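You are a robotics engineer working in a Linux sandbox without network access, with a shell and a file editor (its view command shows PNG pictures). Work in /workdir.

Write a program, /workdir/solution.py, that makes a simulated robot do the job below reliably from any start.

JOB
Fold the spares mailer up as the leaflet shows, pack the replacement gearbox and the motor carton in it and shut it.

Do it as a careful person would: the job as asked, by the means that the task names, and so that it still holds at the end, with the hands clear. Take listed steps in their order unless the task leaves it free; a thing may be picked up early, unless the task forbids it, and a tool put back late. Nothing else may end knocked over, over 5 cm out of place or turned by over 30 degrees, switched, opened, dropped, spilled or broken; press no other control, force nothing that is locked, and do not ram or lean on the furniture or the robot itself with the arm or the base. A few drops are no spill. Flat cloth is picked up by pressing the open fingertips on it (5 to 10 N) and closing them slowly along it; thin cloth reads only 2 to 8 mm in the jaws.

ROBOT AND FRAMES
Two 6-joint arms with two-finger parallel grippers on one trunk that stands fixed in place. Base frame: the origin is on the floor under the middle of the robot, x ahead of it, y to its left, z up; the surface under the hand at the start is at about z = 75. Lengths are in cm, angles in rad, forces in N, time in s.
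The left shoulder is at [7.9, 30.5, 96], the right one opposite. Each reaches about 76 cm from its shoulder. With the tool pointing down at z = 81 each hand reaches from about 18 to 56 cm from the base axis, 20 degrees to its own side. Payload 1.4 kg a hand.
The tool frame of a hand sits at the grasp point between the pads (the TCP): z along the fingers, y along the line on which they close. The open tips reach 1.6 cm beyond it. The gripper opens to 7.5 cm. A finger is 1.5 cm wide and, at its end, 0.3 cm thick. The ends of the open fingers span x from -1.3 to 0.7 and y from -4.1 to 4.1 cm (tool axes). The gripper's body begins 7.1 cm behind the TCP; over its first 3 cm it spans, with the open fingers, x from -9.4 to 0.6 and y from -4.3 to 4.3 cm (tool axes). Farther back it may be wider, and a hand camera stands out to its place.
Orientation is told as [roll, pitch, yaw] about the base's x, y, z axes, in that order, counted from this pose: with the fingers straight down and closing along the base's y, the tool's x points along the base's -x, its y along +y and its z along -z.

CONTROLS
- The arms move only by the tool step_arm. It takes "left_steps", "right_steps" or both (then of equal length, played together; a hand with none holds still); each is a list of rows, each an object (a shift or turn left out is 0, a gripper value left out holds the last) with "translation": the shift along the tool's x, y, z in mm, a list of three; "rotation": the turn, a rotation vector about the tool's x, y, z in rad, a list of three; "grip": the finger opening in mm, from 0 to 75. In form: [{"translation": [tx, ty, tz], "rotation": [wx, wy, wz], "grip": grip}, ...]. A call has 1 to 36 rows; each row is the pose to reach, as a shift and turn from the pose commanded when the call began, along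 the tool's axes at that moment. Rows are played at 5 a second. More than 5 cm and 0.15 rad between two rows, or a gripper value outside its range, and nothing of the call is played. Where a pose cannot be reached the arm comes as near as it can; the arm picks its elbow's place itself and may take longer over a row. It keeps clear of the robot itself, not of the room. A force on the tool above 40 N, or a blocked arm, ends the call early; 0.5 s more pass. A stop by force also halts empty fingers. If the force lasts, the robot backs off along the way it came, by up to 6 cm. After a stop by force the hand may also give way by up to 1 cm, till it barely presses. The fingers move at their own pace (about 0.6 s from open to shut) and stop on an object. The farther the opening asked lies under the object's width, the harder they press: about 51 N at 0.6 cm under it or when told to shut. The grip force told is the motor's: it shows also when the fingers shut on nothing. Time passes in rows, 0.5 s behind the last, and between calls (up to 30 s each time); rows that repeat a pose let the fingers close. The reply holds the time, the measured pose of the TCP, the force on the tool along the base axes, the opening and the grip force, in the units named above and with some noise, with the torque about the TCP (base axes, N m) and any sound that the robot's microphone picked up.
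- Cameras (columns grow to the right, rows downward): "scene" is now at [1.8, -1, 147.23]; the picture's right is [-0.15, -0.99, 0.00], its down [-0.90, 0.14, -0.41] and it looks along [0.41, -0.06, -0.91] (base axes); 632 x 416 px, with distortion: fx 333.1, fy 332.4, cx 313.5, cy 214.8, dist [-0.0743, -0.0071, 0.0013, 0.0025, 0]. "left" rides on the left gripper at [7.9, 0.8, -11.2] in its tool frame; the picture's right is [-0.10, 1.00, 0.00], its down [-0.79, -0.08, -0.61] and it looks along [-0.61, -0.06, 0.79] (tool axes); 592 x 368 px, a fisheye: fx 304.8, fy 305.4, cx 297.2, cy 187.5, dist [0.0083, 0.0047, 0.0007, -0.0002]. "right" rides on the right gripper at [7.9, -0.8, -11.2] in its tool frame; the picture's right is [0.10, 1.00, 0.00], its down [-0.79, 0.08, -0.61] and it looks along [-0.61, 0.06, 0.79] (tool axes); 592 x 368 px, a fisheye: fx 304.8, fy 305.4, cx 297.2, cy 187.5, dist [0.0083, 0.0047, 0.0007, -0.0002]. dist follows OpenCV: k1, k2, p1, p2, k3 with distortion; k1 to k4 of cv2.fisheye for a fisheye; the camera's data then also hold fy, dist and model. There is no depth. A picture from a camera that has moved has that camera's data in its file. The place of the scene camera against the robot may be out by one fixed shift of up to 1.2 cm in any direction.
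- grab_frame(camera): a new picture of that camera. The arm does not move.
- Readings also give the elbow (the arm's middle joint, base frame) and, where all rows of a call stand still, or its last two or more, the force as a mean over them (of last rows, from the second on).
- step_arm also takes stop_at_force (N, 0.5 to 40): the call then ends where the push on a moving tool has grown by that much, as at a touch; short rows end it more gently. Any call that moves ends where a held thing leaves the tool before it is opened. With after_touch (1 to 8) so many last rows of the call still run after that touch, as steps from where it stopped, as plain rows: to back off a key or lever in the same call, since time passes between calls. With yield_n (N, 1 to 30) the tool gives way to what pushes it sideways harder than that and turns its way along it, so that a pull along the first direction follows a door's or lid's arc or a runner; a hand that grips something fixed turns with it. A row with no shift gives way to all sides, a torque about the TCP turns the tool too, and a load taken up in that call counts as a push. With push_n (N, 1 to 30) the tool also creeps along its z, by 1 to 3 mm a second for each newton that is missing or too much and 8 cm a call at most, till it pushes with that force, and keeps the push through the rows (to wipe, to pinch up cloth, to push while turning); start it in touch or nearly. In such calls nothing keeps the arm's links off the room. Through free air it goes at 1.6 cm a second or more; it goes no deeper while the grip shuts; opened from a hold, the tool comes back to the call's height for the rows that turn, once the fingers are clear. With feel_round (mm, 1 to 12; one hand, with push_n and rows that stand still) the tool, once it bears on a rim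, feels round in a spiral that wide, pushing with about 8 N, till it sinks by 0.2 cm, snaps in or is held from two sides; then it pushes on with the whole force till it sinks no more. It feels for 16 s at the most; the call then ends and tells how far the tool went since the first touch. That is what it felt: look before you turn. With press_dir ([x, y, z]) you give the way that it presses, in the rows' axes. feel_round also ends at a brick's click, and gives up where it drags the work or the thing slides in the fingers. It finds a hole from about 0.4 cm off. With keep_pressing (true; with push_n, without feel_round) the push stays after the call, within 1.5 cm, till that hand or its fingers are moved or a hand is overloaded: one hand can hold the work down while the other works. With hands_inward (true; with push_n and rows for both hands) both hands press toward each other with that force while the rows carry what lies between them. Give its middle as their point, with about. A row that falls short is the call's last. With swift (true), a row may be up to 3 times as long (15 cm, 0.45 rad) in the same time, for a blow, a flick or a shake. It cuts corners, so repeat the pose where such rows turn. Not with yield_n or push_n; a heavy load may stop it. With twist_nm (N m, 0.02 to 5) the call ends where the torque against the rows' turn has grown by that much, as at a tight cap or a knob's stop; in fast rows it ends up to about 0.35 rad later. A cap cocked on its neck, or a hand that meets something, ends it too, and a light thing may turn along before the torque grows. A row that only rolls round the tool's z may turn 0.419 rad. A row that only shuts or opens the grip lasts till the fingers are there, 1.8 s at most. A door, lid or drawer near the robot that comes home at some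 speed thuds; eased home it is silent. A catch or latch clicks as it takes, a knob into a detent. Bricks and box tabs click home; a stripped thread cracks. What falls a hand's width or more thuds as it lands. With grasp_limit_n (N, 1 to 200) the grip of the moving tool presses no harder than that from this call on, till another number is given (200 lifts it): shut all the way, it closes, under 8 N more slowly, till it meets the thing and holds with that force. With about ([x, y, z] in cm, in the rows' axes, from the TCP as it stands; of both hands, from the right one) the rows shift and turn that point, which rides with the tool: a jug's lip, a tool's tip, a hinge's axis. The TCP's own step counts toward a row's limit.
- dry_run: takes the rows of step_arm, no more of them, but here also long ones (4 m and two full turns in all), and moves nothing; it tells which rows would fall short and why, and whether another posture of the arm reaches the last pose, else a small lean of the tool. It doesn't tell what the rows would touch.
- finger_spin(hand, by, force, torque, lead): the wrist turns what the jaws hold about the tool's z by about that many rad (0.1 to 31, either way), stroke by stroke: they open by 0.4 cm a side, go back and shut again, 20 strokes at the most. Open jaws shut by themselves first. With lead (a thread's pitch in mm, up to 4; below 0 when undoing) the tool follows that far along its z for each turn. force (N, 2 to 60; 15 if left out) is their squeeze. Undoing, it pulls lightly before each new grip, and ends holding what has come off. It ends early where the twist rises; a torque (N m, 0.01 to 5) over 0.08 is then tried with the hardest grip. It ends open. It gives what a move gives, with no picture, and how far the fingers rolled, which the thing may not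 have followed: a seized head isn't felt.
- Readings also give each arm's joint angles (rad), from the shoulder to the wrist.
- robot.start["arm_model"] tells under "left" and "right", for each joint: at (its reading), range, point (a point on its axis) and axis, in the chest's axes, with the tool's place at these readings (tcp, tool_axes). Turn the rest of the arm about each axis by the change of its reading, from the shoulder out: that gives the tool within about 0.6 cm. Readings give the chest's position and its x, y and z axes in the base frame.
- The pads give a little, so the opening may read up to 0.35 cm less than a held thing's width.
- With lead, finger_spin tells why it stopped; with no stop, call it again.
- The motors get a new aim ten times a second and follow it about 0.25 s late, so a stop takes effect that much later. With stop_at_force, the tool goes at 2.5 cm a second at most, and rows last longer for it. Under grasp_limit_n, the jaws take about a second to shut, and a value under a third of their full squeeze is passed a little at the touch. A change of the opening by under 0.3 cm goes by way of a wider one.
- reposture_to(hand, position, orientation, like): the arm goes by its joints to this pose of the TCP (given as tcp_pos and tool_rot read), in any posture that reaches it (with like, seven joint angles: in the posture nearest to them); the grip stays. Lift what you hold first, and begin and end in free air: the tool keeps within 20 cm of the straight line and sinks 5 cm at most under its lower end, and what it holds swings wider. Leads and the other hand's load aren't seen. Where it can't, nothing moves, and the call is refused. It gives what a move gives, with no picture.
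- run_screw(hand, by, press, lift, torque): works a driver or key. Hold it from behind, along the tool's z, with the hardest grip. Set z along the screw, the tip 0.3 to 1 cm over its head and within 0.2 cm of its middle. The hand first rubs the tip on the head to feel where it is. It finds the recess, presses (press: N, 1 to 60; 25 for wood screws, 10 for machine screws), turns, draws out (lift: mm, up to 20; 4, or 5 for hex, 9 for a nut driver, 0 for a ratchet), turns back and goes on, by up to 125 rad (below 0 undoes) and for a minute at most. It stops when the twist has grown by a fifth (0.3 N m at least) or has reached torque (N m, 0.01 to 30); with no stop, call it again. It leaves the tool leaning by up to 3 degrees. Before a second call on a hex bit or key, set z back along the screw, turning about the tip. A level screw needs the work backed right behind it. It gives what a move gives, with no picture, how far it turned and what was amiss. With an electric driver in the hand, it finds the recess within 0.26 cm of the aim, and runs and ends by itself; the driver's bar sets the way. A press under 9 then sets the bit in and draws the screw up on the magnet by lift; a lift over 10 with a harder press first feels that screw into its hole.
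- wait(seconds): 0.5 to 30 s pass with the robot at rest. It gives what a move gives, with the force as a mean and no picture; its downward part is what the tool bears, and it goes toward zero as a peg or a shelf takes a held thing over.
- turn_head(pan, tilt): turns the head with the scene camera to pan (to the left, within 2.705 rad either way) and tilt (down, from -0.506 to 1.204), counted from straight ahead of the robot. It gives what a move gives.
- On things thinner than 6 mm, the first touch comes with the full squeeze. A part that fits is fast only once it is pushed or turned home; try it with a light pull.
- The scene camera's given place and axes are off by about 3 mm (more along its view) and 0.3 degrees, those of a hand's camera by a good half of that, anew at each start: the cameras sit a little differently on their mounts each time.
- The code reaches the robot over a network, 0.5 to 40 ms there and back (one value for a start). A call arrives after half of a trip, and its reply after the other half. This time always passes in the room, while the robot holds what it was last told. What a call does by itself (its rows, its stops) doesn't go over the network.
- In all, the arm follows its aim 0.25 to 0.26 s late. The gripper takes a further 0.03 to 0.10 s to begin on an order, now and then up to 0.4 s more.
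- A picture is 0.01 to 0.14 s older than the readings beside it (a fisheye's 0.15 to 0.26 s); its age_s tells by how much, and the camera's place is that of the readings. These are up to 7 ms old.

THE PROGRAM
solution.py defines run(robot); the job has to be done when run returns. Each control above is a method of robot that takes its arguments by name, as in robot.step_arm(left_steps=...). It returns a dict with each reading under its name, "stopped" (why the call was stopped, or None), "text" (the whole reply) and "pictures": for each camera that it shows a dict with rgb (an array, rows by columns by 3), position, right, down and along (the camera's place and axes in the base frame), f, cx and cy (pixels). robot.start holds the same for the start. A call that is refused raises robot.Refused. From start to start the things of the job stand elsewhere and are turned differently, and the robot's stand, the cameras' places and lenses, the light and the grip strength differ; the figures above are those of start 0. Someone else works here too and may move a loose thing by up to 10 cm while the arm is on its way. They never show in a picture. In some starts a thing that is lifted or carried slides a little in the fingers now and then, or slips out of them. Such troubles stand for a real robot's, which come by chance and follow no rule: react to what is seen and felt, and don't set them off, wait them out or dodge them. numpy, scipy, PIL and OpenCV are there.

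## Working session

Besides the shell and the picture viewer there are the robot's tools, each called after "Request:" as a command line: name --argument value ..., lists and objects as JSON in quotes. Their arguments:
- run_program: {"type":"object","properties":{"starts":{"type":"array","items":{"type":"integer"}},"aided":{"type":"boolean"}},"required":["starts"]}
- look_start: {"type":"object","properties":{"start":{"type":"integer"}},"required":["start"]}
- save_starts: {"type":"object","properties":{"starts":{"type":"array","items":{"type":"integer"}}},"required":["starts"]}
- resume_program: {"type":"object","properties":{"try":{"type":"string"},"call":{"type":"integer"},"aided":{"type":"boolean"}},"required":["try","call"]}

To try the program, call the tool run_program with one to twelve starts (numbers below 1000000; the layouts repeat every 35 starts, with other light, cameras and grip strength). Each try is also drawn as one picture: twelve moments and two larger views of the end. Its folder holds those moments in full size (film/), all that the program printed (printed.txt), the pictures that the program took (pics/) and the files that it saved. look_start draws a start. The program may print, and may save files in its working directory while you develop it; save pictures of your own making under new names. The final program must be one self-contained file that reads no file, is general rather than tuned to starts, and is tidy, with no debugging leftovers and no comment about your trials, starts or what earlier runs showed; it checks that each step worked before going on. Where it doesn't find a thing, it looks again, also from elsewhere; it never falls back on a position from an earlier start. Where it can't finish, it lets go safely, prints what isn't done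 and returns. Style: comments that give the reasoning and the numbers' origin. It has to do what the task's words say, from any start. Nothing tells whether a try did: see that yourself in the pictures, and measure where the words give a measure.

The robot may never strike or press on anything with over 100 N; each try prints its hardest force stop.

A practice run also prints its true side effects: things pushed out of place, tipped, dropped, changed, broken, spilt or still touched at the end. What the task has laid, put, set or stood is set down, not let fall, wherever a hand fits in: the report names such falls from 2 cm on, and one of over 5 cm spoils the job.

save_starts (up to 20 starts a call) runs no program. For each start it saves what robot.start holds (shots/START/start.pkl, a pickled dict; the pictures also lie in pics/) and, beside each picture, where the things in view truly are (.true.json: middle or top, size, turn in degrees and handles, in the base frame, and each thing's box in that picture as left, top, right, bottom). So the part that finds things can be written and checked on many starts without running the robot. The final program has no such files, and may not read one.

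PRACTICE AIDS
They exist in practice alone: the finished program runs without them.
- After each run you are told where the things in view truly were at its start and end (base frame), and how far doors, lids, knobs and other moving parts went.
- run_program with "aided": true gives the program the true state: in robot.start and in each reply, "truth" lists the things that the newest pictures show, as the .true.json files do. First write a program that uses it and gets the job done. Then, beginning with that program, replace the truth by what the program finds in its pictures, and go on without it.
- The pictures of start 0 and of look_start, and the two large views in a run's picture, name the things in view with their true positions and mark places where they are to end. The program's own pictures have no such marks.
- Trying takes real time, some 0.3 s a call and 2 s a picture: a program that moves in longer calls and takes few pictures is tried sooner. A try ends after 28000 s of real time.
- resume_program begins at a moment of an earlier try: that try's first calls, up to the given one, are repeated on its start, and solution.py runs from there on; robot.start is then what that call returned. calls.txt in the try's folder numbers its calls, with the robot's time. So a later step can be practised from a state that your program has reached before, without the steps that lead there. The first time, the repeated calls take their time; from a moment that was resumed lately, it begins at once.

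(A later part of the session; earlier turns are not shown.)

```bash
        side, goal = self.side(hand), way[-1][0]
        for _ in range(int(240 / step)):
            angle, reach = crease.polar(self.arms.pose(hand).tip)
            push = self.arms.exerted(hand) @ crease.along(angle + 90)
            if angle > goal - 3 or push > 1.5 * force + 3:
                break
            push = np.clip(push, 0.4 * force, 1.4 * force)
            path = []
            for a in np.linspace(angle, min(angle + step, goal), 3)[1:]:
                radius, *lean = between(way, a)
                path.append(Pose(crease.at(a, reach + np.clip(1.5 * (radius - reach), -0.9, 0.9)), side.lean(*lean), 0,
                                 push * crease.along(a + 90) - inward * min(push, force) * crease.along(a)))
            self.move({hand: path}, 15)
        if angle < goal - 25:
            raise Failed("a flap doesn't give way")

    def uncrank(self, hand, crease, way, rest):
        """The poses that let a flap spring back to `rest` behind the finger, so that it doesn't fling the box."""
        angle, reach = crease.polar(self.arms.pose(hand).tip)
        return [Pose(crease.at(a, reach), self.side(hand).lean(*between(way, a)[1:]))
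                for a in np.linspace(angle, rest, 6)[1:]]

    def way_to_front(self, hand, grasp):
        """From beside the box to over the front wall; round the lid's near end if that stands in between."""
        h = Side(hand, self.eyes.place * [1, 1, 0])
        if abs(wrap(self.eyes.place[2] - FACING)) < 0.4:
            return [h(18, 4, 11, 30, 20), grasp.backed(6)]
        return [h(23, 9, 18, 20, 10), h(12, 12, 24, 0, 25), grasp.backed(14), grasp.backed(6)]

    def hold(self, hand, yaw=FACING):
        """Have a hand hold the box down by its front wall, in the table's middle and turned to `yaw`."""
        for _ in range(6):
            place, goal = self.eyes.place, self.middle(yaw)
            goal[2] = place[2] + wrap(yaw - place[2])
            if self.holder != hand or not self.holds_card(hand):
                self.let_go()
                for out in (34, 12):    # the lesser lean is for where the camera would meet the robot's plate
                    grasp = Side(hand, (0, 0, 0))(3.5, HALF_WIDTH + 0.25, 3.8, out, 3, 3.5, 90)
                    grasp = grasp.carried((0, 0, FACING), place)
                    if self.arms.room(hand, grasp) > 0.1:
                        break
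                self.move({hand: self.way_to_front(hand, grasp)})
                self.move({hand: grasp}, 12)
                self.move({hand: grasp.gripping(0)}, settle=1)
                self.holder = hand
            elif np.any(abs(goal - place) > [3, 3, 0.17]):
                grasp = self.arms.aim[hand]
                self.move({hand: [grasp.carried(place, there) for there in np.linspace(place, goal, 5)]}, settle=2)
                self.eyes.place = goal
            else:
                return self.move({hand: self.arms.aim[hand].pushing(-12 * UP)}, 8)
            self.eyes.look()
        raise Failed("the box could not be taken by its front wall")

    def let_go(self):
        hand, self.holder = self.holder, None
        if hand:
            grasp = self.arms.aim[hand].pushing(0)
            self.move({hand: grasp}, 8)
            self.move({hand: grasp.gripping(3.5)}, settle=1)
            self.move({hand: self.way_to_front(hand, grasp.gripping(3.5))[::-1]})

    # ---- getting ready

    def survey(self):
        self.park()
        self.eyes.find_blank()
        self.arms.rack = self.eyes.find_rack() or self.arms.rack
        # From well above the table, as the hands may still be some centimetres from where they are read.
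        self.calibrate([(24, 4, 18, 0, 0, 70), (20, 0, 13, 20, 15, 45), (17, 3, 12, 10, 0, 95)], 3)

    def square_up(self):
        station = self.clear_table()
        for _ in range(9):
            if np.all(abs(self.eyes.place - station) < [1.5, 2.2, 0.12]):
                break
            self.slide_blank(station)
        else:
            raise Failed("the blank doesn't slide into place")
        # Once more, in poses like those of the folding.
        self.calibrate([(23, 1, 6, 0, 0, 15), (11, 2, 6, 0, 25, 0), (11, 3, 6, 35, 5, 85), (12, 0, 6, 30, 38, 0),
                        (14, -5, 6, 45, 25, 0), (12, 2, 6, 58, 10, 0)], 1)

    def calibrate(self, views, scatter):
        """Learn the arms' errors from the hands' views of the flat blank."""
        place, seen = self.eyes.place, []
        middle = [np.clip(place[0], 38, 43), 0, 0]
        for u, v, z, out, back, spin in views:
            self.move({hand: Side(hand, middle)(u, v, z, out, back, 7.5, spin) for hand in HANDS}, settle=2)
            seen += [(hand, self.arms.joints(hand), self.eyes.grab(hand)) for hand in HANDS]
        self.park()
        self.eyes.look()
        if np.linalg.norm((self.eyes.place - place) * [1, 1, 20]) > 0.5:
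            raise Failed("the blank was moved while the hands looked at it")
        taught = [view[0] for view in seen if self.arms.error.learn(*view, place, scatter)]
        if min(map(taught.count, HANDS)) < len(views) / 2:
            raise Failed("the hands' cameras don't find the blank's edges")

    def clear_table(self):
        """Choose where the long walls are raised, and move the parts out of the way; gives that place."""
        for _ in range(7):
            self.eyes.look()
            parts = {name: self.locate(name) for name in PARTS}
            start, far = self.eyes.place, self.middle()[0]
            self.free = self.eyes.free_table(parts)
            # The blank reaches 21.4 cm toward the leaflet, and its base must lie on the table.
            depth = MAP_X[self.free[:, abs(MAP_Y[0]) < 10].mean(1) > 0.7, 0]
            yaw = start[2] - wrap(start[2], np.pi)
            x = max(np.clip(depth[-1] - 24.5, far - 7.5, far), depth[0] + 4.5)
            y = self.shy_of_rack(48.5) if np.cos(yaw) < 0 else 0
            # It sweeps the table as it is slid and turned, and the hands come in low from both sides.
            swept = [part for place in np.linspace(start, (x, y, yaw), 7) for part in self.eyes.outline(place, {})]
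            self.busy = distance_from(paint(swept) > 0) < 1.5
            self.busy |= np.hypot(MAP_X - np.clip(MAP_X, x, far), MAP_Y - y / 2) < 23 + y / 2
            self.busy |= (MAP_X > x - 6) & (MAP_X < far + 7) & (abs(MAP_Y - y / 2 - 3 * np.cos(yaw)) < 37)
            in_way = [name for name, place in parts.items()
                      if self.busy[paint([on_map(footprint(name, place))]) > 0].any() or not self.handy(place)]
            if not in_way:
                return np.array([x, y, yaw])
            self.set_aside(in_way[0], parts[in_way[0]])
        raise Failed("the parts stay in the way")

    def slide_blank(self, goal):
        """Slide the flat blank toward the place `goal` with a fingertip of each hand."""
        place = self.eyes.place
        # The fingertips slip on the card, so they go further round than it should.
        end = np.array([goal[0], goal[1], place[2] + np.clip(1.25 * (goal[2] - place[2]), -1.2, 1.2)])
        spots = np.mgrid[-18:19:2, -8:23:2, :1].reshape(3, -1).T
        nearest = np.linalg.norm(spots[:, None] - RIM, axis=2).argmin(1)
        spots = spots[((RIM[nearest] - spots) * RIM_NORMALS[nearest]).sum(1) > 1.6]
        way = np.linspace(place, end, 5)
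        tracks = np.array([spots @ about_z(yaw).T + [x, y, TABLE + 0.3] for x, y, yaw in way])
        # The pair of spots must stay side by side, within easy reach, and over the table.
        too_near = (np.maximum(way[:, :1] - 5, 27) - tracks[..., 0]).max(0).clip(0)
        left, right = ((np.hypot(tracks[..., 0] - SHOULDER[0], tracks[..., 1] - SIGN[hand] * SHOULDER[1]).max(0)
                        - 46).clip(0) + 2 * too_near for hand in HANDS)
        apart = (tracks[:, :, None, 1] - tracks[:, None, :, 1]).min(0)
        off_middle = np.linalg.norm((spots[:, None] + spots) / 2 - [0, 4, 0], axis=2)
        cost = left[:, None] + right + 9 * (15 - apart).clip(0) - 0.3 * apart.clip(0, 22) + 0.2 * off_middle
        paths = {}
        for hand, spot in zip(HANDS, np.unravel_index(cost.argmin(), cost.shape)):
            outward = (tracks[2, spot] - SHOULDER * [1, SIGN[hand], 1]) * [1, 1, 0]
            for lean in (5, -12, 12, 19, 26, 33):
                axes = turn(np.radians(lean) * np.cross(unit(outward), UP)) @ TOOL_DOWN
                paths[hand] = [Pose(tip, axes) for tip in tracks[:, spot]]
                if all(self.arms.room(hand, p) > 0.1 for pose in paths[hand]
                       for p in (pose.pushing(-8 * UP), pose.raised(5))):
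                    break
        self.move({hand: [path[0].raised(5)] + self.press(path[0], 8) for hand, path in paths.items()})
        self.move({hand: [b.pushing(3.5 * unit(b.tip - a.tip) - 8 * UP) for a, b in zip(path, path[1:])]
                   for hand, path in paths.items()}, 5)
        self.move({hand: [self.bearing(hand, -2 * UP), self.bearing(hand).raised(5)] for hand in HANDS})
        self.park()
        self.eyes.look()

    # ---- the long walls: the lid lies toward one hand, the front wall toward the other

    def long_walls(self):
        rear = self.lid_hand()
        self.move({hand: self.side(hand)(20, 2, 23, 20, 10) for hand in HANDS})
        if self.eyes.angle["lid"] + self.eyes.angle["back wall"] < 11:
            self.kink_lid(rear, OTHER[rear])
        self.front_wall(OTHER[rear], rear)
        self.back_wall(rear, OTHER[rear])

    def kink_lid(self, work, hold):
        """No finger gets under flat card, so lift the lid by friction on its edge until its crease takes a set."""
        w, h = self.side(work), self.side(hold)
        length, butt = 20.2, 6.5        # from the base to the tuck flap's edge, and the push on that edge
        crease = Crease(w(HALF_WIDTH, 0, 0).tip, w.u, UP)
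        edge, beside = w(HALF_WIDTH + length + 0.1, 0, 0), w(HALF_WIDTH + length + 1.1, 0, 0)
        self.move({hold: [h(2, 0, 8, 15, 10)] + self.press(h(0, 0, 0.3, 15, 10)), work: w(27, 0, 6)})
        pin = self.arms.aim[hold]
        self.move({work: beside.raised(1.5)}, settle=1)
        self.move({work: [beside, beside.pushing(-4 * UP)] + [edge.pushing(-4 * UP - f * w.u) for f in (3, butt + 1)],
                   hold: [pin] * 3 + [pin.pushing(pin.force + butt / 2 * w.u)]}, 8)
        for _ in range(7):
            angle, reach = crease.polar(self.arms.pose(work).tip)
            if angle > 35 or reach < length - 1.8:      # far enough, or the finger has slipped off
                break
            a = min(angle + 14, 39.5)
            force = 1.2 * crease.along(a + 90) - butt * crease.along(a)
            self.move({work: Pose(crease.at(a, reach), edge.axes, 0, force)}, 6)
        down = [Pose(crease.at(max(angle - 12, 2), reach), edge.axes, 0, -3 * w.u),
                Pose(crease.at(max(angle - 20, 2), reach + 0.3), edge.axes)]
        self.move({work: down + [w(HALF_WIDTH + length + 1.5, 0, 3, 10)], hold: pin}, 10)
        if angle < 25:
            raise Failed("the finger slips off the blank's edge")

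    def front_wall(self, work, hold):
        """Bend the front wall right over; the finger stays on it, and so holds the blank down."""
        w, h = self.side(work), self.side(hold)
        self.move({work: self.lift_off(work, 3) + [w(13, 2.5, 3, 45, 10)],
                   hold: [h(26, 2, 11, 20, 10), h(16, 2.5, 11, 25, 10), h(12, 2.5, 3, 25, 10)]})
        # A press on the kinked lid rocks the blank's front end off the table.
        self.move({hold: self.press(h(12, 2.5, 0.4, 25, 10), 4)})
        self.move({work: [w(12, 2.5, 1.5, 45, 10), w(9.1, 2.5, 1.2, 45, 10)]}, 10)
        self.move({hold: self.lift_off(hold, 5) + [h(3, 2.5, 4, 45, 10)] + self.press(h(2, 2.5, 0.3, 45, 10))})
        self.crank(work, Crease(w(HALF_WIDTH, 2.5, 0).tip, w.u, UP), [(30, 4.6, 45, 10), (146, 4.6, 48, 10)], 6.5, 0.1)
        self.move({work: self.bearing(work, -14 * UP - 5.5 * w.u)}, 8)
        self.check({"front wall": 140, "lid": 12, "tuck flap": 2, "back wall": 2})

    def back_wall(self, work, hold):
        w = self.side(work)
        self.move({work: self.lift_off(work) + [w(10, 2.5, 11, 45, 10), w(27, 2, 9, 55, 10), w(26.5, 2, 1, 55, 10),
                                                w(23, 2, 1, 55, 10), w(18, 2, 1.8, 55, 10)]})
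        # First by the lid, which opens a gap under the wall itself; then by the wall.
        crease = Crease(w(HALF_WIDTH, 2, 0).tip, w.u, UP)
        self.crank(work, crease, [(20, 13.5, 55, 10), (50, 13, 62, 10), (90, 12.5, 55, 10)], 2)
        self.move({work: [w(9.5, 2, 12.5, 58, 10), w(15, 2, 11, 62, 10), w(19.5, 2, 7, 64, 10),
                          w(19, 2, 1.8, 66, 10), w(12, 2, 1.2, 66, 10)]})
        self.move({work: w(9.2, 2, 1.1, 66, 10)}, 7)
        way = [(30, 4.8, 66, 10), (90, 4.8, 60, 10), (126, 4.7, 52, 10), (152, 4.7, 42, 10)]
        self.crank(work, crease, way[:3], 7.5)
        self.eyes.look({"back wall": 130, "lid": 3})
        # From here on this finger holds the blank down, and the other hand must make room for the lid.
        h = self.side(hold)
        front = Crease(h(HALF_WIDTH, 2.5, 0).tip, h.u, UP)
        back = self.uncrank(hold, front, [(100, 0, 58, 10), (140, 0, 48, 10)], 93)
        self.move({hold: [pose.pushing(-2 * h.u) for pose in back], work: self.bearing(work, -3.8 * w.u - 5 * UP)}, 8)
        self.eyes.look({"front wall": 105, "back wall": 130})
        w = self.side(work)
        crease = Crease(w(HALF_WIDTH, 2, 0).tip, w.u, UP)
        self.crank(work, crease, way, 11, 0.1)
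        self.move({work: self.bearing(work, -16 * UP - 7 * w.u)}, 8)
        self.arms.wait(20)              # a held crease goes on setting, with a time constant of 7 s
        self.move({work: self.uncrank(work, crease, way, 70) + [w(16, 2, 3, 62, 10), w(24, 4, 8, 50, 10)],
                   hold: back[-1:] * 5 + [h(11, 2.5, 5, 55, 10), h(18, 4, 9, 30, 10)]}, 10)

    # ---- the ends: the box faces the robot, and each hand folds the end on its side

    def ears(self, work):
        self.hold(OTHER[work])
        w = self.side(work)
        self.move({work: [w(20, 0, 10, 30, 20), w(17, -7.5, 2, 45, 25)]})
        back_ear = [(45, 3.2, 45, 25, 0), (90, 3.2, 45, 25, -20), (136, 3.1, 42, 30, -38)]
        front_ear = [(0, 3.1, 30, 42, 0), (45, 3.1, 30, 35, 0), (90, 3.1, 35, 25, 0), (115, 3.1, 35, 15, 15),
                     (135, 3.1, 35, 5, 35)]
        for end, way, force in ((-1, back_ear, 1.6), (1, front_ear, 2.2)):
            crease, axes = Crease(w(8.49, end * 4.75, 1.7).tip, w.u, -end * w.v), w.lean(*way[0][2:])
            self.move({work: [Pose(tip, axes) for tip in (w(15, end * 7, 1.8).tip, crease.at(-35, 3.3),
                                                          crease.at(10, 3.2))]})
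            self.crank(work, crease, way, force, 0.25, 30)
            self.arms.wait(10)
            self.move({work: self.uncrank(work, crease, way, 70) + [w(15, end, 2, 30, 35)]})

    @staticmethod
    def rolled(hand):
        """The angles of a side wall whose tab is in its slot."""
        return {f"{hand} outer wall": 89, f"{hand} wall top": 80, f"{hand} inner wall": 100}

    def side_wall(self, work):
        self.hold(OTHER[work])
        w, clicks = self.side(work), self.arms.clicks
        if self.eyes.angle[f"{OTHER[work]} outer wall"] < 45:
            # The lid's weight has the back wall sag, and its ear would stick out above the roll.
            self.move({work: [w(17, -6, 8, 55, 15), w(15, -11, 10, 55, 15), w(10.5, -11, 10, 55, 15)]})
            self.move({work: w(10.5, -4.5, 10.5, 55, 15)}, 8)
            self.move({work: [w(11, -8.5, 10, 55, 15), w(16, -8.5, 9, 55, 15)]}, 8)
        self.roll(work)
        for _ in range(2):
            if self.arms.clicks == clicks:
                self.check(self.rolled(work))
                self.seat(work)

    def roll(self, work):
        """Raise a side wall and roll it over the ears between the fingers."""
        hold, clicks = OTHER[work], self.arms.clicks
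        w, held = self.side(work), self.arms.aim[hold]
        # The holding hand tips the box, so that the other gets under the wall.
        self.move({work: [w(20, 1, 5, 50, 15), w(24, 1.5, 1.8, 55, 15)]})
        tilt, pivot = turn(np.radians(7) * np.cross(w.u, UP)), w(-HALF_LENGTH, 0, 0).tip
        self.move({hold: [held.pushing(0), Pose(pivot + tilt @ (held.tip - pivot), tilt @ held.axes)]}, 8)
        self.move({work: [w(22.5, 1.5, 1.4, 55, 15), w(19, 1.5, 1.4, 55, 15)]}, 10)
        self.move({hold: [held.pushing(0), held]}, 8)

        def rolling(wall, bend, out, grip=0.0, back=30, v=0.3):
            """The inner fingertip on the inner wall, 3.8 cm from the roll, which is 6.3 cm from the base."""
            u = HALF_LENGTH + 6.3 * cosd(wall) + 3.8 * cosd(wall + bend) + 0.3 * sind(wall + bend)
            z = 6.3 * sind(wall) + 3.8 * sind(wall + bend) - 0.3 * cosd(wall + bend)
            return w(u + grip / 2 * cosd(out), v, z - grip / 2 * sind(out), out, back, grip)

        self.move({work: [rolling(20, 0, 55, 0, 15, 1.5), rolling(40, 5, 55, 0, 15, 1.5), rolling(60, 10, 50, 0, 20, 1),
                          rolling(78, 15, 40), rolling(88, 25, 30)]}, 12)
        for pose in (rolling(92, 45, 25, 6.5), rolling(93, 70, 22, 6.5), rolling(92, 90, 20, 6.5),
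                     rolling(90, 108, 20, 5.5), rolling(90, 125, 10, 4.2), rolling(90, 140, 3, 3.2),
                     w(7.9, 0.3, 2.5, 0, 30, 2.4)):
            force = self.arms.exerted(work)     # each pose is led by most of the force that the last one needed
            self.move({work: pose.pushing(force * min(0.85, 5 / max(np.linalg.norm(force), 0.1)))}, 12)
        # Close on the three layers, 0.95 cm together, and draw the tab down until it clicks or the pads slide.
        z = self.height(work)
        self.move({work: [w(8, 0.3, z + 0.1, 0, 30, 2), w(8.4, 0.3, z + 0.3, 0, 30, 0.95)]}, 5, settle=3)
        for force in (6, 12, 18):
            if self.arms.clicks == clicks and self.height(work) > z - 0.8:
                self.move({work: w(8.4, 0.3, z - 0.3, 0, 30, 0.9).pushing(-force * UP)}, 5, settle=3)
        self.move({work: self.bearing(work)}, 8)
        opened = w(8.4, 0.3, z, 0, 30, 3.5)
        self.move({work: opened}, 5, settle=3)
        self.move({work: [opened.backed(6), w(17, 3, 10, 30, 20, 3.5)]})

    def seat(self, work):
        """Press on a roll's inner edge until its tab clicks home."""
        w, clicks = self.side(work), self.arms.clicks
        top = w(6.9, 0, 6.3, 58, 15)
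        self.move({work: [w(12, 0, 11, 58, 15), top.raised(2)]})
        for force in (10, 16, 22, 28):
            if self.arms.clicks == clicks:
                self.move({work: top.pushing(force * (0.25 * w.u - UP))}, 4, settle=2)
        self.move({work: self.lift_off(work) + [w(17, 3, 10, 30, 20)]}, 12)

    def wing(self, work):
        """Fold a wing of the upright lid: in a pinch up to square, as the lid would give way, then by a push."""
        self.hold(OTHER[work])
        w, angle = self.side(work), self.eyes.angle
        slope, start = angle["back wall"] + angle["lid"], angle[f"{work} wing"]
        along, normal = sind(slope) * UP - cosd(slope) * w.v, cosd(slope) * UP + sind(slope) * w.v
        crease = Crease(w(7.7, -5.3, 5.8).tip + 5 * along, w.u, normal)

        def holding(bend, grip=0.0):
            flap = crease.along(bend)
            axes = tool_axes(-unit(flap + 0.7 * along), unit(0.7 * flap - along))
            return Pose(crease.at(bend, 2.5) - 0.8 * along, axes, grip)

        def pushing(out, ahead, *lean, grip=4.0):
            """The outer fingertip `out` from the crease and `ahead` of the lid."""
            axes, finger = w.lean(*lean), crease.point - 0.5 * along + out * w.u + ahead * normal
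            return Pose(finger - grip / 2 * SIGN[work] * axes[:, 1], axes, grip)

        first = np.clip(start, 30, 88)
        grasp = holding(first, 5.5).shifted(crease.at(start, 3.4) - crease.at(first, 3.4))
        self.move({work: [w(17, 3, 10, 30, 20, 3.5), grasp.backed(6), grasp]})
        self.pinch(work, holding(first))
        self.move({work: [holding((first + 88) / 2), holding(88)]}, 10)
        self.move({work: [pushing(0.2, 2.6, 3, 52, grip=2), pushing(0.1, 3.1, 8, 52).pushing(-1.5 * w.u)]}, 4, settle=1)
        self.move({work: [pushing(-1.5, 2.7, 25, 52).pushing(-2.3 * w.u - normal),
                          pushing(-3, 0.3, 38, 55).pushing(-2.2 * w.u - 1.5 * normal)]}, 6)
        self.arms.wait(12)
        self.move({work: [pushing(-1.5, 3, 38, 50), pushing(0.7, 4, 30, 50), pushing(2.5, 7, 30, 45),
                          w(20, 3, 13, 30, 20)]}, 12)

    # ---- the parts

    def locate(self, name):
        """Where a part lies on the table, by the head camera or else by the hands'; the hands must be parked."""
        for pan in PANS:
            self.eyes.snap(pan)
            place = self.eyes.find_part(name)
            if place is not None:
                return place
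        for hand, x, y in [(hand, x, y) for x, y in ((45, 28), (33, 28), (52, 14)) for hand in HANDS]:
            spot = np.array([x, SIGN[hand] * y])
            self.move({hand: self.arms.sweep(hand, Side(hand, (*spot, 0))(0, 12, 23, 0, 15, 7.5))}, settle=2)
            place = self.eyes.find_part(name, self.eyes.from_hand(hand), spot, 22)
            self.park(hand)
            if place is not None:
                return place
        raise Failed(f"the {name} is not to be seen")

    def crowding(self, pose):
        """By how much a hand's bulk comes nearer than 3 cm to the card that stands up from the table."""
        share = np.linspace(0, 1, 8)[:, None, None]
        edges = np.vstack([(corners + share * (np.roll(corners, 1, 0) - corners)).reshape(-1, 3)
                           for corners, _ in fold(self.eyes.place, self.eyes.angle).values()])
        gaps = np.linalg.norm(edges[edges[:, 2] > TABLE + 1, None] - pose.bulk(), axis=2)
        return 5 - gaps.min(initial=5)

    def grasp_for(self, place):
        """The hand, the pose and its lean to grip a part across its width; rolled aside only if need be."""
        options = [(abs(roll) + cost + 30 * (SIGN[hand] * place[1] < 0), hand, roll, lean, flip)
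                   for hand in HANDS for roll in range(-33, 34, 3) for flip in (0, np.pi)
                   for cost, lean in ((0, 22), (1, 33), (7, 6), (8, -12))]
        fitting = []
        for cost, hand, roll, lean, flip in sorted(options):
            if fitting and cost > min(fitting)[0]:
                break
            axes = Rotation.from_euler("ZXY", [place[2] + flip, np.radians(roll), -np.radians(lean)]).as_matrix()
            grasp = Pose([place[0], place[1], TABLE + 0.5 + 1.2 * abs(sind(roll))], axes @ TOOL_DOWN, 6.5)
            way = [grasp.backed(8), grasp.backed(4), grasp]
            room = min(self.arms.room(hand, pose) for pose in way[::2])
            # Close to the robot, only dry_run knows all that the arm keeps clear of.
            if room > 0.06 and (place[0] > 35 or self.arms.reaches(hand, [way[0], grasp.shifted([-0.5, 0, 0])])):
                cost += 20 * max(0.3 - room, 0) + 15 * max(map(self.crowding, way))
                fitting.append((cost, len(fitting), hand, grasp, lean))
        if not fitting:
            raise Failed("a part lies out of reach")
        return min(fitting)[2:]

    def handy(self, place):
        """Whether a part can be gripped with enough lean for the gripper's body to pass between the wings."""
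        return self.grasp_for(place)[2] > 20

    def pick(self, name, place):
        """Lift a part from about `place`; gives the hand and its lean."""
        hand, grasp, lean = self.grasp_for(place)
        for _ in range(4):
            # A last look from close by is more exact, and shows if someone has moved the part.
            # Where a glint hides it from this camera, the head's finding stands.
            above = grasp.backed(8)
            if abs(place[1] - self.eyes.place[1]) < 16:     # come down from above the open lid
                self.move({hand: self.arms.sweep(hand, above.raised(15))})
            self.move({hand: self.arms.sweep(hand, above)}, settle=2)
            seen = self.eyes.find_part(name, self.eyes.from_hand(hand), place)
            place, before, last_hand = place if seen is None else seen, grasp, hand
            hand, grasp, lean = self.grasp_for(place)
            if hand != last_hand:
                self.withdraw()
            elif np.linalg.norm(grasp.tip - before.tip) + 4 * np.linalg.norm(turn_of(grasp.axes @ before.axes.T)) < 3.5:
                break
        else:
            raise Failed(f"the {name} shows in a new place at each look")
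        self.move({hand: [grasp.backed(4), grasp.raised(1.8 * abs(grasp.axes[2, 1]))]}, 10)
        self.taken_from = grasp.gripping(0)
        self.move({hand: self.taken_from}, settle=2)
        self.carry(hand, [self.taken_from.backed(4)])
        return hand, lean

    def carry(self, hand, path, speed=20):
        """Move a part that is held, and make sure that it still is."""
        if self.holds_part(hand):
            self.move({hand: path}, speed, settle=1)
        if not self.holds_part(hand):
            raise Failed("the part isn't in the fingers")

    def put_down(self, hand, pose, over=4):
        self.carry(hand, self.arms.sweep(hand, pose.backed(over)))
        self.carry(hand, [pose.backed(1), pose], 10)
        self.move({hand: pose.gripping(6)}, settle=1)
        self.move({hand: pose.gripping(6).backed(7)})

    def set_aside(self, name, place):
        """Move a part to a free spot nearby that is out of the way and easy to reach."""
        length, width, _ = PARTS[name]
        hand, lean = self.pick(name, place)
        mailer = paint(self.eyes.outline(self.eyes.place, self.eyes.angle)) > 0
        on_table, out_of_way = (cv2.erode(distance_from(mask), np.ones((int(length * PER_CM), 1))) - width / 2
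                                for mask in (~self.free | mailer, self.busy))
        stretch = np.hypot(MAP_X - SHOULDER[0], abs(MAP_Y) - SHOULDER[1]) - 25 * sind(lean)    # of the wrist
        cost = (np.hypot(MAP_X - place[0], MAP_Y - place[1]) / 5 + (stretch - 39).clip(0)
                - 9 * np.minimum(on_table, 4) - 6 * np.minimum(out_of_way, 2))
        cost[(MAP_X < 35) | (MAP_Y * SIGN[hand] < 0) | (abs(MAP_Y) > 48) | (stretch > 46)] = np.inf
        spot = [MAP_X.flat[cost.argmin()], MAP_Y.flat[cost.argmin()], TABLE + 0.55]
        self.put_down(hand, Pose(spot, turn([0, -np.radians(lean), 0]) @ TOOL_DOWN))
        self.park(hand)

    def packed(self, name):
        """Whether a part lies in the box, within the 13.6 cm that the wings leave free when they come down."""
        offset = self.eyes.offset_in_box(name)
        return offset is not None and abs(offset) < (13.6 - PARTS[name][0]) / 2

    def pack(self, name):
        """Set a part down in the box: the gearbox along the front wall, the carton behind it."""
        if self.holder or np.any(abs(wrap(self.eyes.place - self.middle(), np.array([999, 999, 2 * np.pi]))) > [4, 4, 0.3]):
            self.hold(self.holder or "left")
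            self.let_go()
            self.park()
            self.eyes.look()
        if self.packed(name):
            return
        # Each lies so far from the middle that a finger fits between them, with the hand rolled away from the wall.
        v, roll = (2.3, -9) if name == "gearbox" else (-2.7, 14)
        opened, offset = PARTS[name][1] + 0.45, self.eyes.offset_in_box(name)

        def at(u, ahead, z, grip=0.0):
            w = self.side(hand)
            return Pose(w(u, ahead, z).tip, w.lean(0, roll) @ w.lean().T @ w.lean(lean, 0, 90), grip)

        if offset is None:
            place = self.locate(name)
            if not self.handy(place):
                self.set_aside(name, place)
                place = self.locate(name)
            (hand, lean), u = self.pick(name, place), 0
            if abs(place[1] - self.eyes.place[1]) < 16:
                self.carry(hand, [self.taken_from.raised(23), at(21, 4, 23)])
            # Low over the table, then over the side wall and in front of the wing.
            self.carry(hand, self.arms.sweep(hand, at(21, 4, 5)) + [at(17, 4, 8.3), at(0, 4, 8.3), at(0, v, 8)])
            if name == "gearbox":       # it has only 2 cm to spare at each end, and may have slid in the fingers
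                self.eyes.snap()
                offset = self.eyes.offset_in_box(name, self.height(hand) - 0.9)
                if offset is None:
                    raise Failed("the gearbox hangs askew in the fingers")
                u = -SIGN[hand] * offset
            self.carry(hand, [at(u, v, 7.8), at(u, v, 3.5), at(u, v, 1.1)], 8)
        else:                           # it is in the box already, but too near one end
            hand, lean, u = "left" if offset > 0 else "right", 22, 0
            self.move({hand: self.arms.sweep(hand, at(20, 4, 10)) + [at(abs(offset), 4, 9), at(abs(offset), v, 8)]})
            self.move({hand: [at(abs(offset), 0.8 * v, z, 4.2) for z in (4, 1.1)]}, 8)
            self.move({hand: at(abs(offset), v, 1.1)}, 5, settle=2)
            self.carry(hand, [at(abs(offset), v, 1.6), at(0, v, 1.6), at(0, v, 1.1)], 5)
        self.move({hand: at(u, v, 1.1, opened)}, settle=1)
        self.move({hand: at(u, v, 3.5, opened)}, 8)
        self.move({hand: [at(u, v, 8, opened), at(0, 4, 9), at(20, 5, 11)]})
        self.park()
        self.eyes.look()
        if not self.packed(name):
            raise Failed(f"the {name} doesn't lie right in the box")

    # ---- the lid

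    def fold_tuck(self):
        """Pinch the tuck flap and bend it by 116 degrees, pushing the lid back so that it doesn't fold instead."""
        work, hold = "left", "right"
        self.hold(hold)
        w, angle, held = self.side(work), self.eyes.angle, self.arms.aim[hold]
        hinge = Crease(w(3.7, -HALF_WIDTH - HEIGHT * cosd(angle["back wall"]), 5.95).tip, w.v, UP)

        def holding(lid, flap, grip=0.0, force=0.0):
            """On the flap, with the lid and the flap so many degrees above the level."""
            axes = tool_axes(-cosd(42) * hinge.along(flap) - sind(42) * w.u,
                             cosd(42) * w.u - sind(42) * hinge.along(flap))
            return Pose(hinge.at(lid, LID) + 2.5 * hinge.along(flap), axes, grip, force * hinge.along(lid + 90))

        lid = 180 - angle["back wall"] - angle["lid"]
        flap = lid - angle["tuck flap"]
        first = min(flap, 85)
        grasp = holding(lid, first, 5.5).shifted(3.6 * (hinge.along(flap) - hinge.along(first)))
        self.move({work: [w(20, 0, 18, 35, 10, 5.5, 45), grasp.backed(6), grasp]})
        self.pinch(work, holding(lid, first))
        self.move({work: [holding(112, 50, 0, 2), holding(136, 12, 0, 3)],
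                   hold: [held.pushing(held.force + pull * w.v) for pull in (1.5, 3.5)]}, 8)
        self.arms.wait(10)
        grasp = holding(112, 55)
        self.move({work: grasp, hold: held}, 8)
        self.move({work: grasp.gripping(4)}, settle=1)
        self.move({work: [grasp.gripping(4).backed(6), w(20, -3, 16, 45, 15), w(26, 4, 14, 20, 10)]})

    def lower_lid(self):
        """Turn the box sideways, and press lid and flap down like a roof with the open right hand astride."""
        if np.any(abs(wrap(self.eyes.place - self.middle(SIDEWAYS), np.array([999, 999, 2 * np.pi]))) > [4, 6, 0.3]):
            self.hold("right", SIDEWAYS)
            self.let_go()
            self.eyes.look()
        w, h, angle = self.side("right"), self.side("left"), self.eyes.angle
        foot = Crease(w(HALF_WIDTH, 0, CARD / 2).tip, h.u, UP)
        start, rest = 180 - angle["lid"] - angle["back wall"], angle["tuck flap"]

        def astride(rise, bend, forward=0.0, down=0.0, wall=89):
            """One fingertip on the lid, which is `rise` above the level, and the other on the flap."""
            ridge = foot.at(180 - wall, HEIGHT) + LID * foot.along(rise)
            near = ridge - 2 * foot.along(rise) + CARD / 2 * foot.along(rise + 90)
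            far = ridge + 3.3 * foot.along(rise - bend) + CARD / 2 * foot.along(rise - bend + 90)
            out, span = foot.polar(foot.point + far - near)
            out = max(out, 10)
            return Pose(near + span / 2 * foot.along(out), w.lean(out, 8), span, forward * h.u - down * UP)

        # The left hand keeps the box from sliding away.
        first, stop = astride(start, rest, wall=angle["back wall"]), h(HALF_WIDTH + CARD, 0, 3, 55, 10)
        self.move({"left": [h(14, 0, 8, 55, 10), stop.shifted(2 * h.u)], "right": [first.backed(8), first.backed(4)]})
        self.move({"left": stop, "right": first}, 6)
        way = [(start - 10, rest + 10, 2, 2.5), (min(start - 12, 75), rest + 15, 2, 3),
               (min(start - 14, 60), rest + 15, 1, 3), (45, rest + 12, 0, 3), (26, rest, 0, 3)]
        self.move({"right": [astride(*row) for row in way],
                   "left": [stop.pushing(-h.u)] * 2 + [stop.shifted(by * h.u) for by in (0, 3, 7)]}, 7, settle=2)
        self.move({"right": [astride(45, rest), astride(62, rest).backed(2), w(12, 0, 12, 60, 8, 7)],
                   "left": [h(13, 0, 5, 50, 10), h(14, 0, 14, 30, 10)]}, 10)

    def shut(self):
        """The left hand steers the flap in; the open right hand backs the box and presses the lid home."""
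        w, h, angle = self.side("left"), self.side("right"), self.eyes.angle
        hinge = Crease(h(HALF_WIDTH + 0.1, 0, 6).tip, w.u, UP)
        start, rest = 180 - angle["lid"] - angle["back wall"], angle["tuck flap"]

        def on_flap(rise, bend, out, push):
            normal = hinge.along(rise - bend + 90)
            tip = hinge.at(rise, LID) + 4 * hinge.along(rise - bend) + CARD * normal
            return Pose(tip, w.lean(out, 8), 0, -push * normal)

        def behind(out, forward=0.0, down=0.0):
            """One fingertip on the back wall; as the lean lessens, the other comes down on the lid."""
            tip = h(HALF_WIDTH + 0.2, 0, 3.6).tip + 3.5 * hinge.along(out)
            return Pose(tip, h.lean(out, 8), 7, forward * w.u - down * UP)

        self.move({"left": w(14, 0, 14, 30, 10), "right": h(12, 0, 12, 60, 8, 7)})
        if start > 22:                  # else the flap is behind the front wall already
            touch = on_flap(start, rest, 25, 0)
            self.move({"left": touch.raised(3), "right": behind(66).shifted(3 * h.u)})
            self.move({"left": [touch, on_flap(max(start - 10, 40), rest + 12, 25, 1.5)],
                       "right": [behind(66).shifted(2 * h.u), behind(66, 0.5)]}, 5)
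            # Bent past square with the lid still high, the flap's edge passes over the front wall.
            for flap, back in (((44, 88, 32, 2.7), (66, 2)), ((45, 104, 40, 3.8), (66, 3.2)),
                               ((47, 118, 42, 4.5), (66, 4)), ((36, 117, 42, 4.5), (58, 4)),
                               ((26, 110, 42, 4), (44, 4, 2))):
                self.move({"left": on_flap(*flap), "right": behind(*back)}, 4)
            self.move({"left": [on_flap(21, 95, 42, 2), w(6, 0, 7.5, 45, 8), w(11, 0, 9, 45, 8)],
                       "right": [behind(39, 2.5, 3.5), behind(39, 1, 3.5)]}, 6)
        else:
            self.move({"left": w(11, 0, 9, 45, 8), "right": [behind(39).shifted(2 * h.u + 3 * UP), behind(39)]}, 8)
        self.move({"right": [behind(30, 0.5, 5), behind(21, 0, 10)], "left": w(7.5, 0, 3.8, 55, 8)}, 4)
        # Squeeze the long walls upright, and hold it all shut until the creases have set.
        front = w(HALF_WIDTH + CARD, 0, 3.8, 55, 8)
        self.move({"right": [behind(21, 0, 10), behind(21, 7, 9)], "left": [front, front.pushing(-7 * w.u)]}, 4, settle=1)
        self.arms.wait(20)
        self.move({"right": [behind(21, 0, 4), behind(21), behind(21).shifted(h.u + 6 * UP)],
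                   "left": [front, front.shifted(w.u), w(10, 0, 6, 55, 8)]}, 5)
        # From above, a lid that is ajar looks much like a shut one; from behind, its edge stands out.
        self.park("left")
        self.move({"right": h(14, 0, 8, 30, 0, 7.5, 90)}, settle=2)
        gap = self.eyes.lid_height("right") - HEIGHT - CARD
        self.park()
        if gap > 0.8:
            raise Failed(f"the lid stands {gap:.1f} cm open")


def run(robot):
    job = Job(robot)
    stages = job.stages()
    for what, step, hoped in stages:
        try:
            job.insist(step, hoped)
        except (Failed, robot.Refused) as trouble:
            print(f"Could not {what}: {trouble}.")
            print("Not done either:", ", ".join(stage[0] for stage in stages) or "nothing else")
            return
    print("The mailer is folded, packed and shut.")
E
sed -i 's/^import re$/import re\nfrom functools import partial/' src/p1.py
cat dev/h.py | cut -c1-250; cat dev/f.sh
```

```text
"""harness: runs src on the replica with truth"""
import sys; sys.path.insert(0,'/workdir/dev')
from rep import Rep
from lib0 import tru, tline
exec(open('/workdir/src/p1.py').read()); exec(open('/workdir/src/p3.py').read())
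np.set_printoptions(precision=1,suppress=True,linewidth=200)
exec(open('/workdir/dev/te.py').read())
QUIET=False; ONLY=HANDS
LEVEL=1
def note(n,level=1):
    if QUIET or level>LEVEL: return
    r=J.arms.reply; o=''
    for h in ONLY:
        s=J.side(h); A=np.array([s.u,s.v,UP]); o+=f" {h[0].upper()}{A@(J.arms.pose(h).tip-s.origin)}F{A@J.arms.exerted(h)}w{J.arms.width(h):.2f}"
    print(f"{r['t']} {n}:{o} |",tline(r),r['text'],{k:(v[0],v[-1]) for k,v in R.hits.items()} or ''); R.hits.clear(); R.snap(n)
def setup(pre={},**k):
    global R,J
    R=Rep(**k); R.preset(**pre); a=Arms(R,lambda h,q:np.zeros(6)); J=Job(a,TruthEyes(a)); return R,J
def contacts():
    o=[]; f=np.zeros(6); import mujoco; D={}
    for i,c in enumerate(R.d.contact):
        n=[R.m.body(R.m.geom_bodyid[g]).name or 'f%d'%R.m.geom_bodyid[g] for g in c.geom]
        if not any(x[0]=='f' and x[1].isdigit() for x in n): continue
        mujoco.mj_contactForce(R.m,R.d,i,f); D[(*n,round(c.friction[0],2))]=D.get((*n,round(c.friction[0],2)),0)+np.array([f[0],np.hypot(f[1],f[2])])
    return ' '.join(f'{k[0]}/{k[1]}/{k[2]}:{v}' for k,v in D.items())
#!/usr/bin/env python3
import sys,re
last={}
for l in sys.stdin:
    l=l.rstrip()
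    if '|' in l:
        a,b=l.split('|',1)
        def ch(m):
            k,v=m.group(1),float(m.group(2))
            if abs(v-last.get(k,0))<2: return ''
            last[k]=v; return m.group(0)
        for k in list(last):
            if k not in 'MLR' and f' {k}=' not in b and abs(last[k])>=3: b+=f' {k}=0'
        b=re.sub(r' (\w+)=(-?\d+)',ch,b)
        m=re.search(r'M\[(.*?)\] (\S+)',b)
        if m:
            v=[float(x) for x in m.group(1).split(',')[:2]]+[float(m.group(2))/5]
            if max(abs(x-y) for x,y in zip(v,last.get('M',[0,0,0])))<0.35: b=b.replace(m.group(0),'')
            else: last['M']=v; b=b.replace(m.group(0),f'M {v[0]:.1f} {v[1]:.1f} {v[2]*5:.0f}')
        def hd(m):
            v=[float(x) for x in m.group(2).split()]+[float(x)/4 for x in m.group(3).split()]+[float(m.group(4))*3]; k=m.group(1)
            if max(abs(x-y) for x,y in zip(v,last.get(k,[99]*7)))<0.3: return ''
            last[k]=v; return f" {k} {' '.join(m.group(2).split())} F {' '.join(f'{4*x:.0f}' for x in v[3:6])}"+(f' w{m.group(4)}' if v[6]>.1 else '')
        a=re.sub(r' ([LR])\[(.*?)\]F\[(.*?)\]w(-?[\d.]+)',hd,a)
        l=re.sub(' +',' ',(a+'|'+b).replace(' tilt0','').replace(' tilt1 ',' ').replace('-0 ','0 '))
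    print(l[:int(sys.argv[1]) if len(sys.argv)>1 else 230])
```

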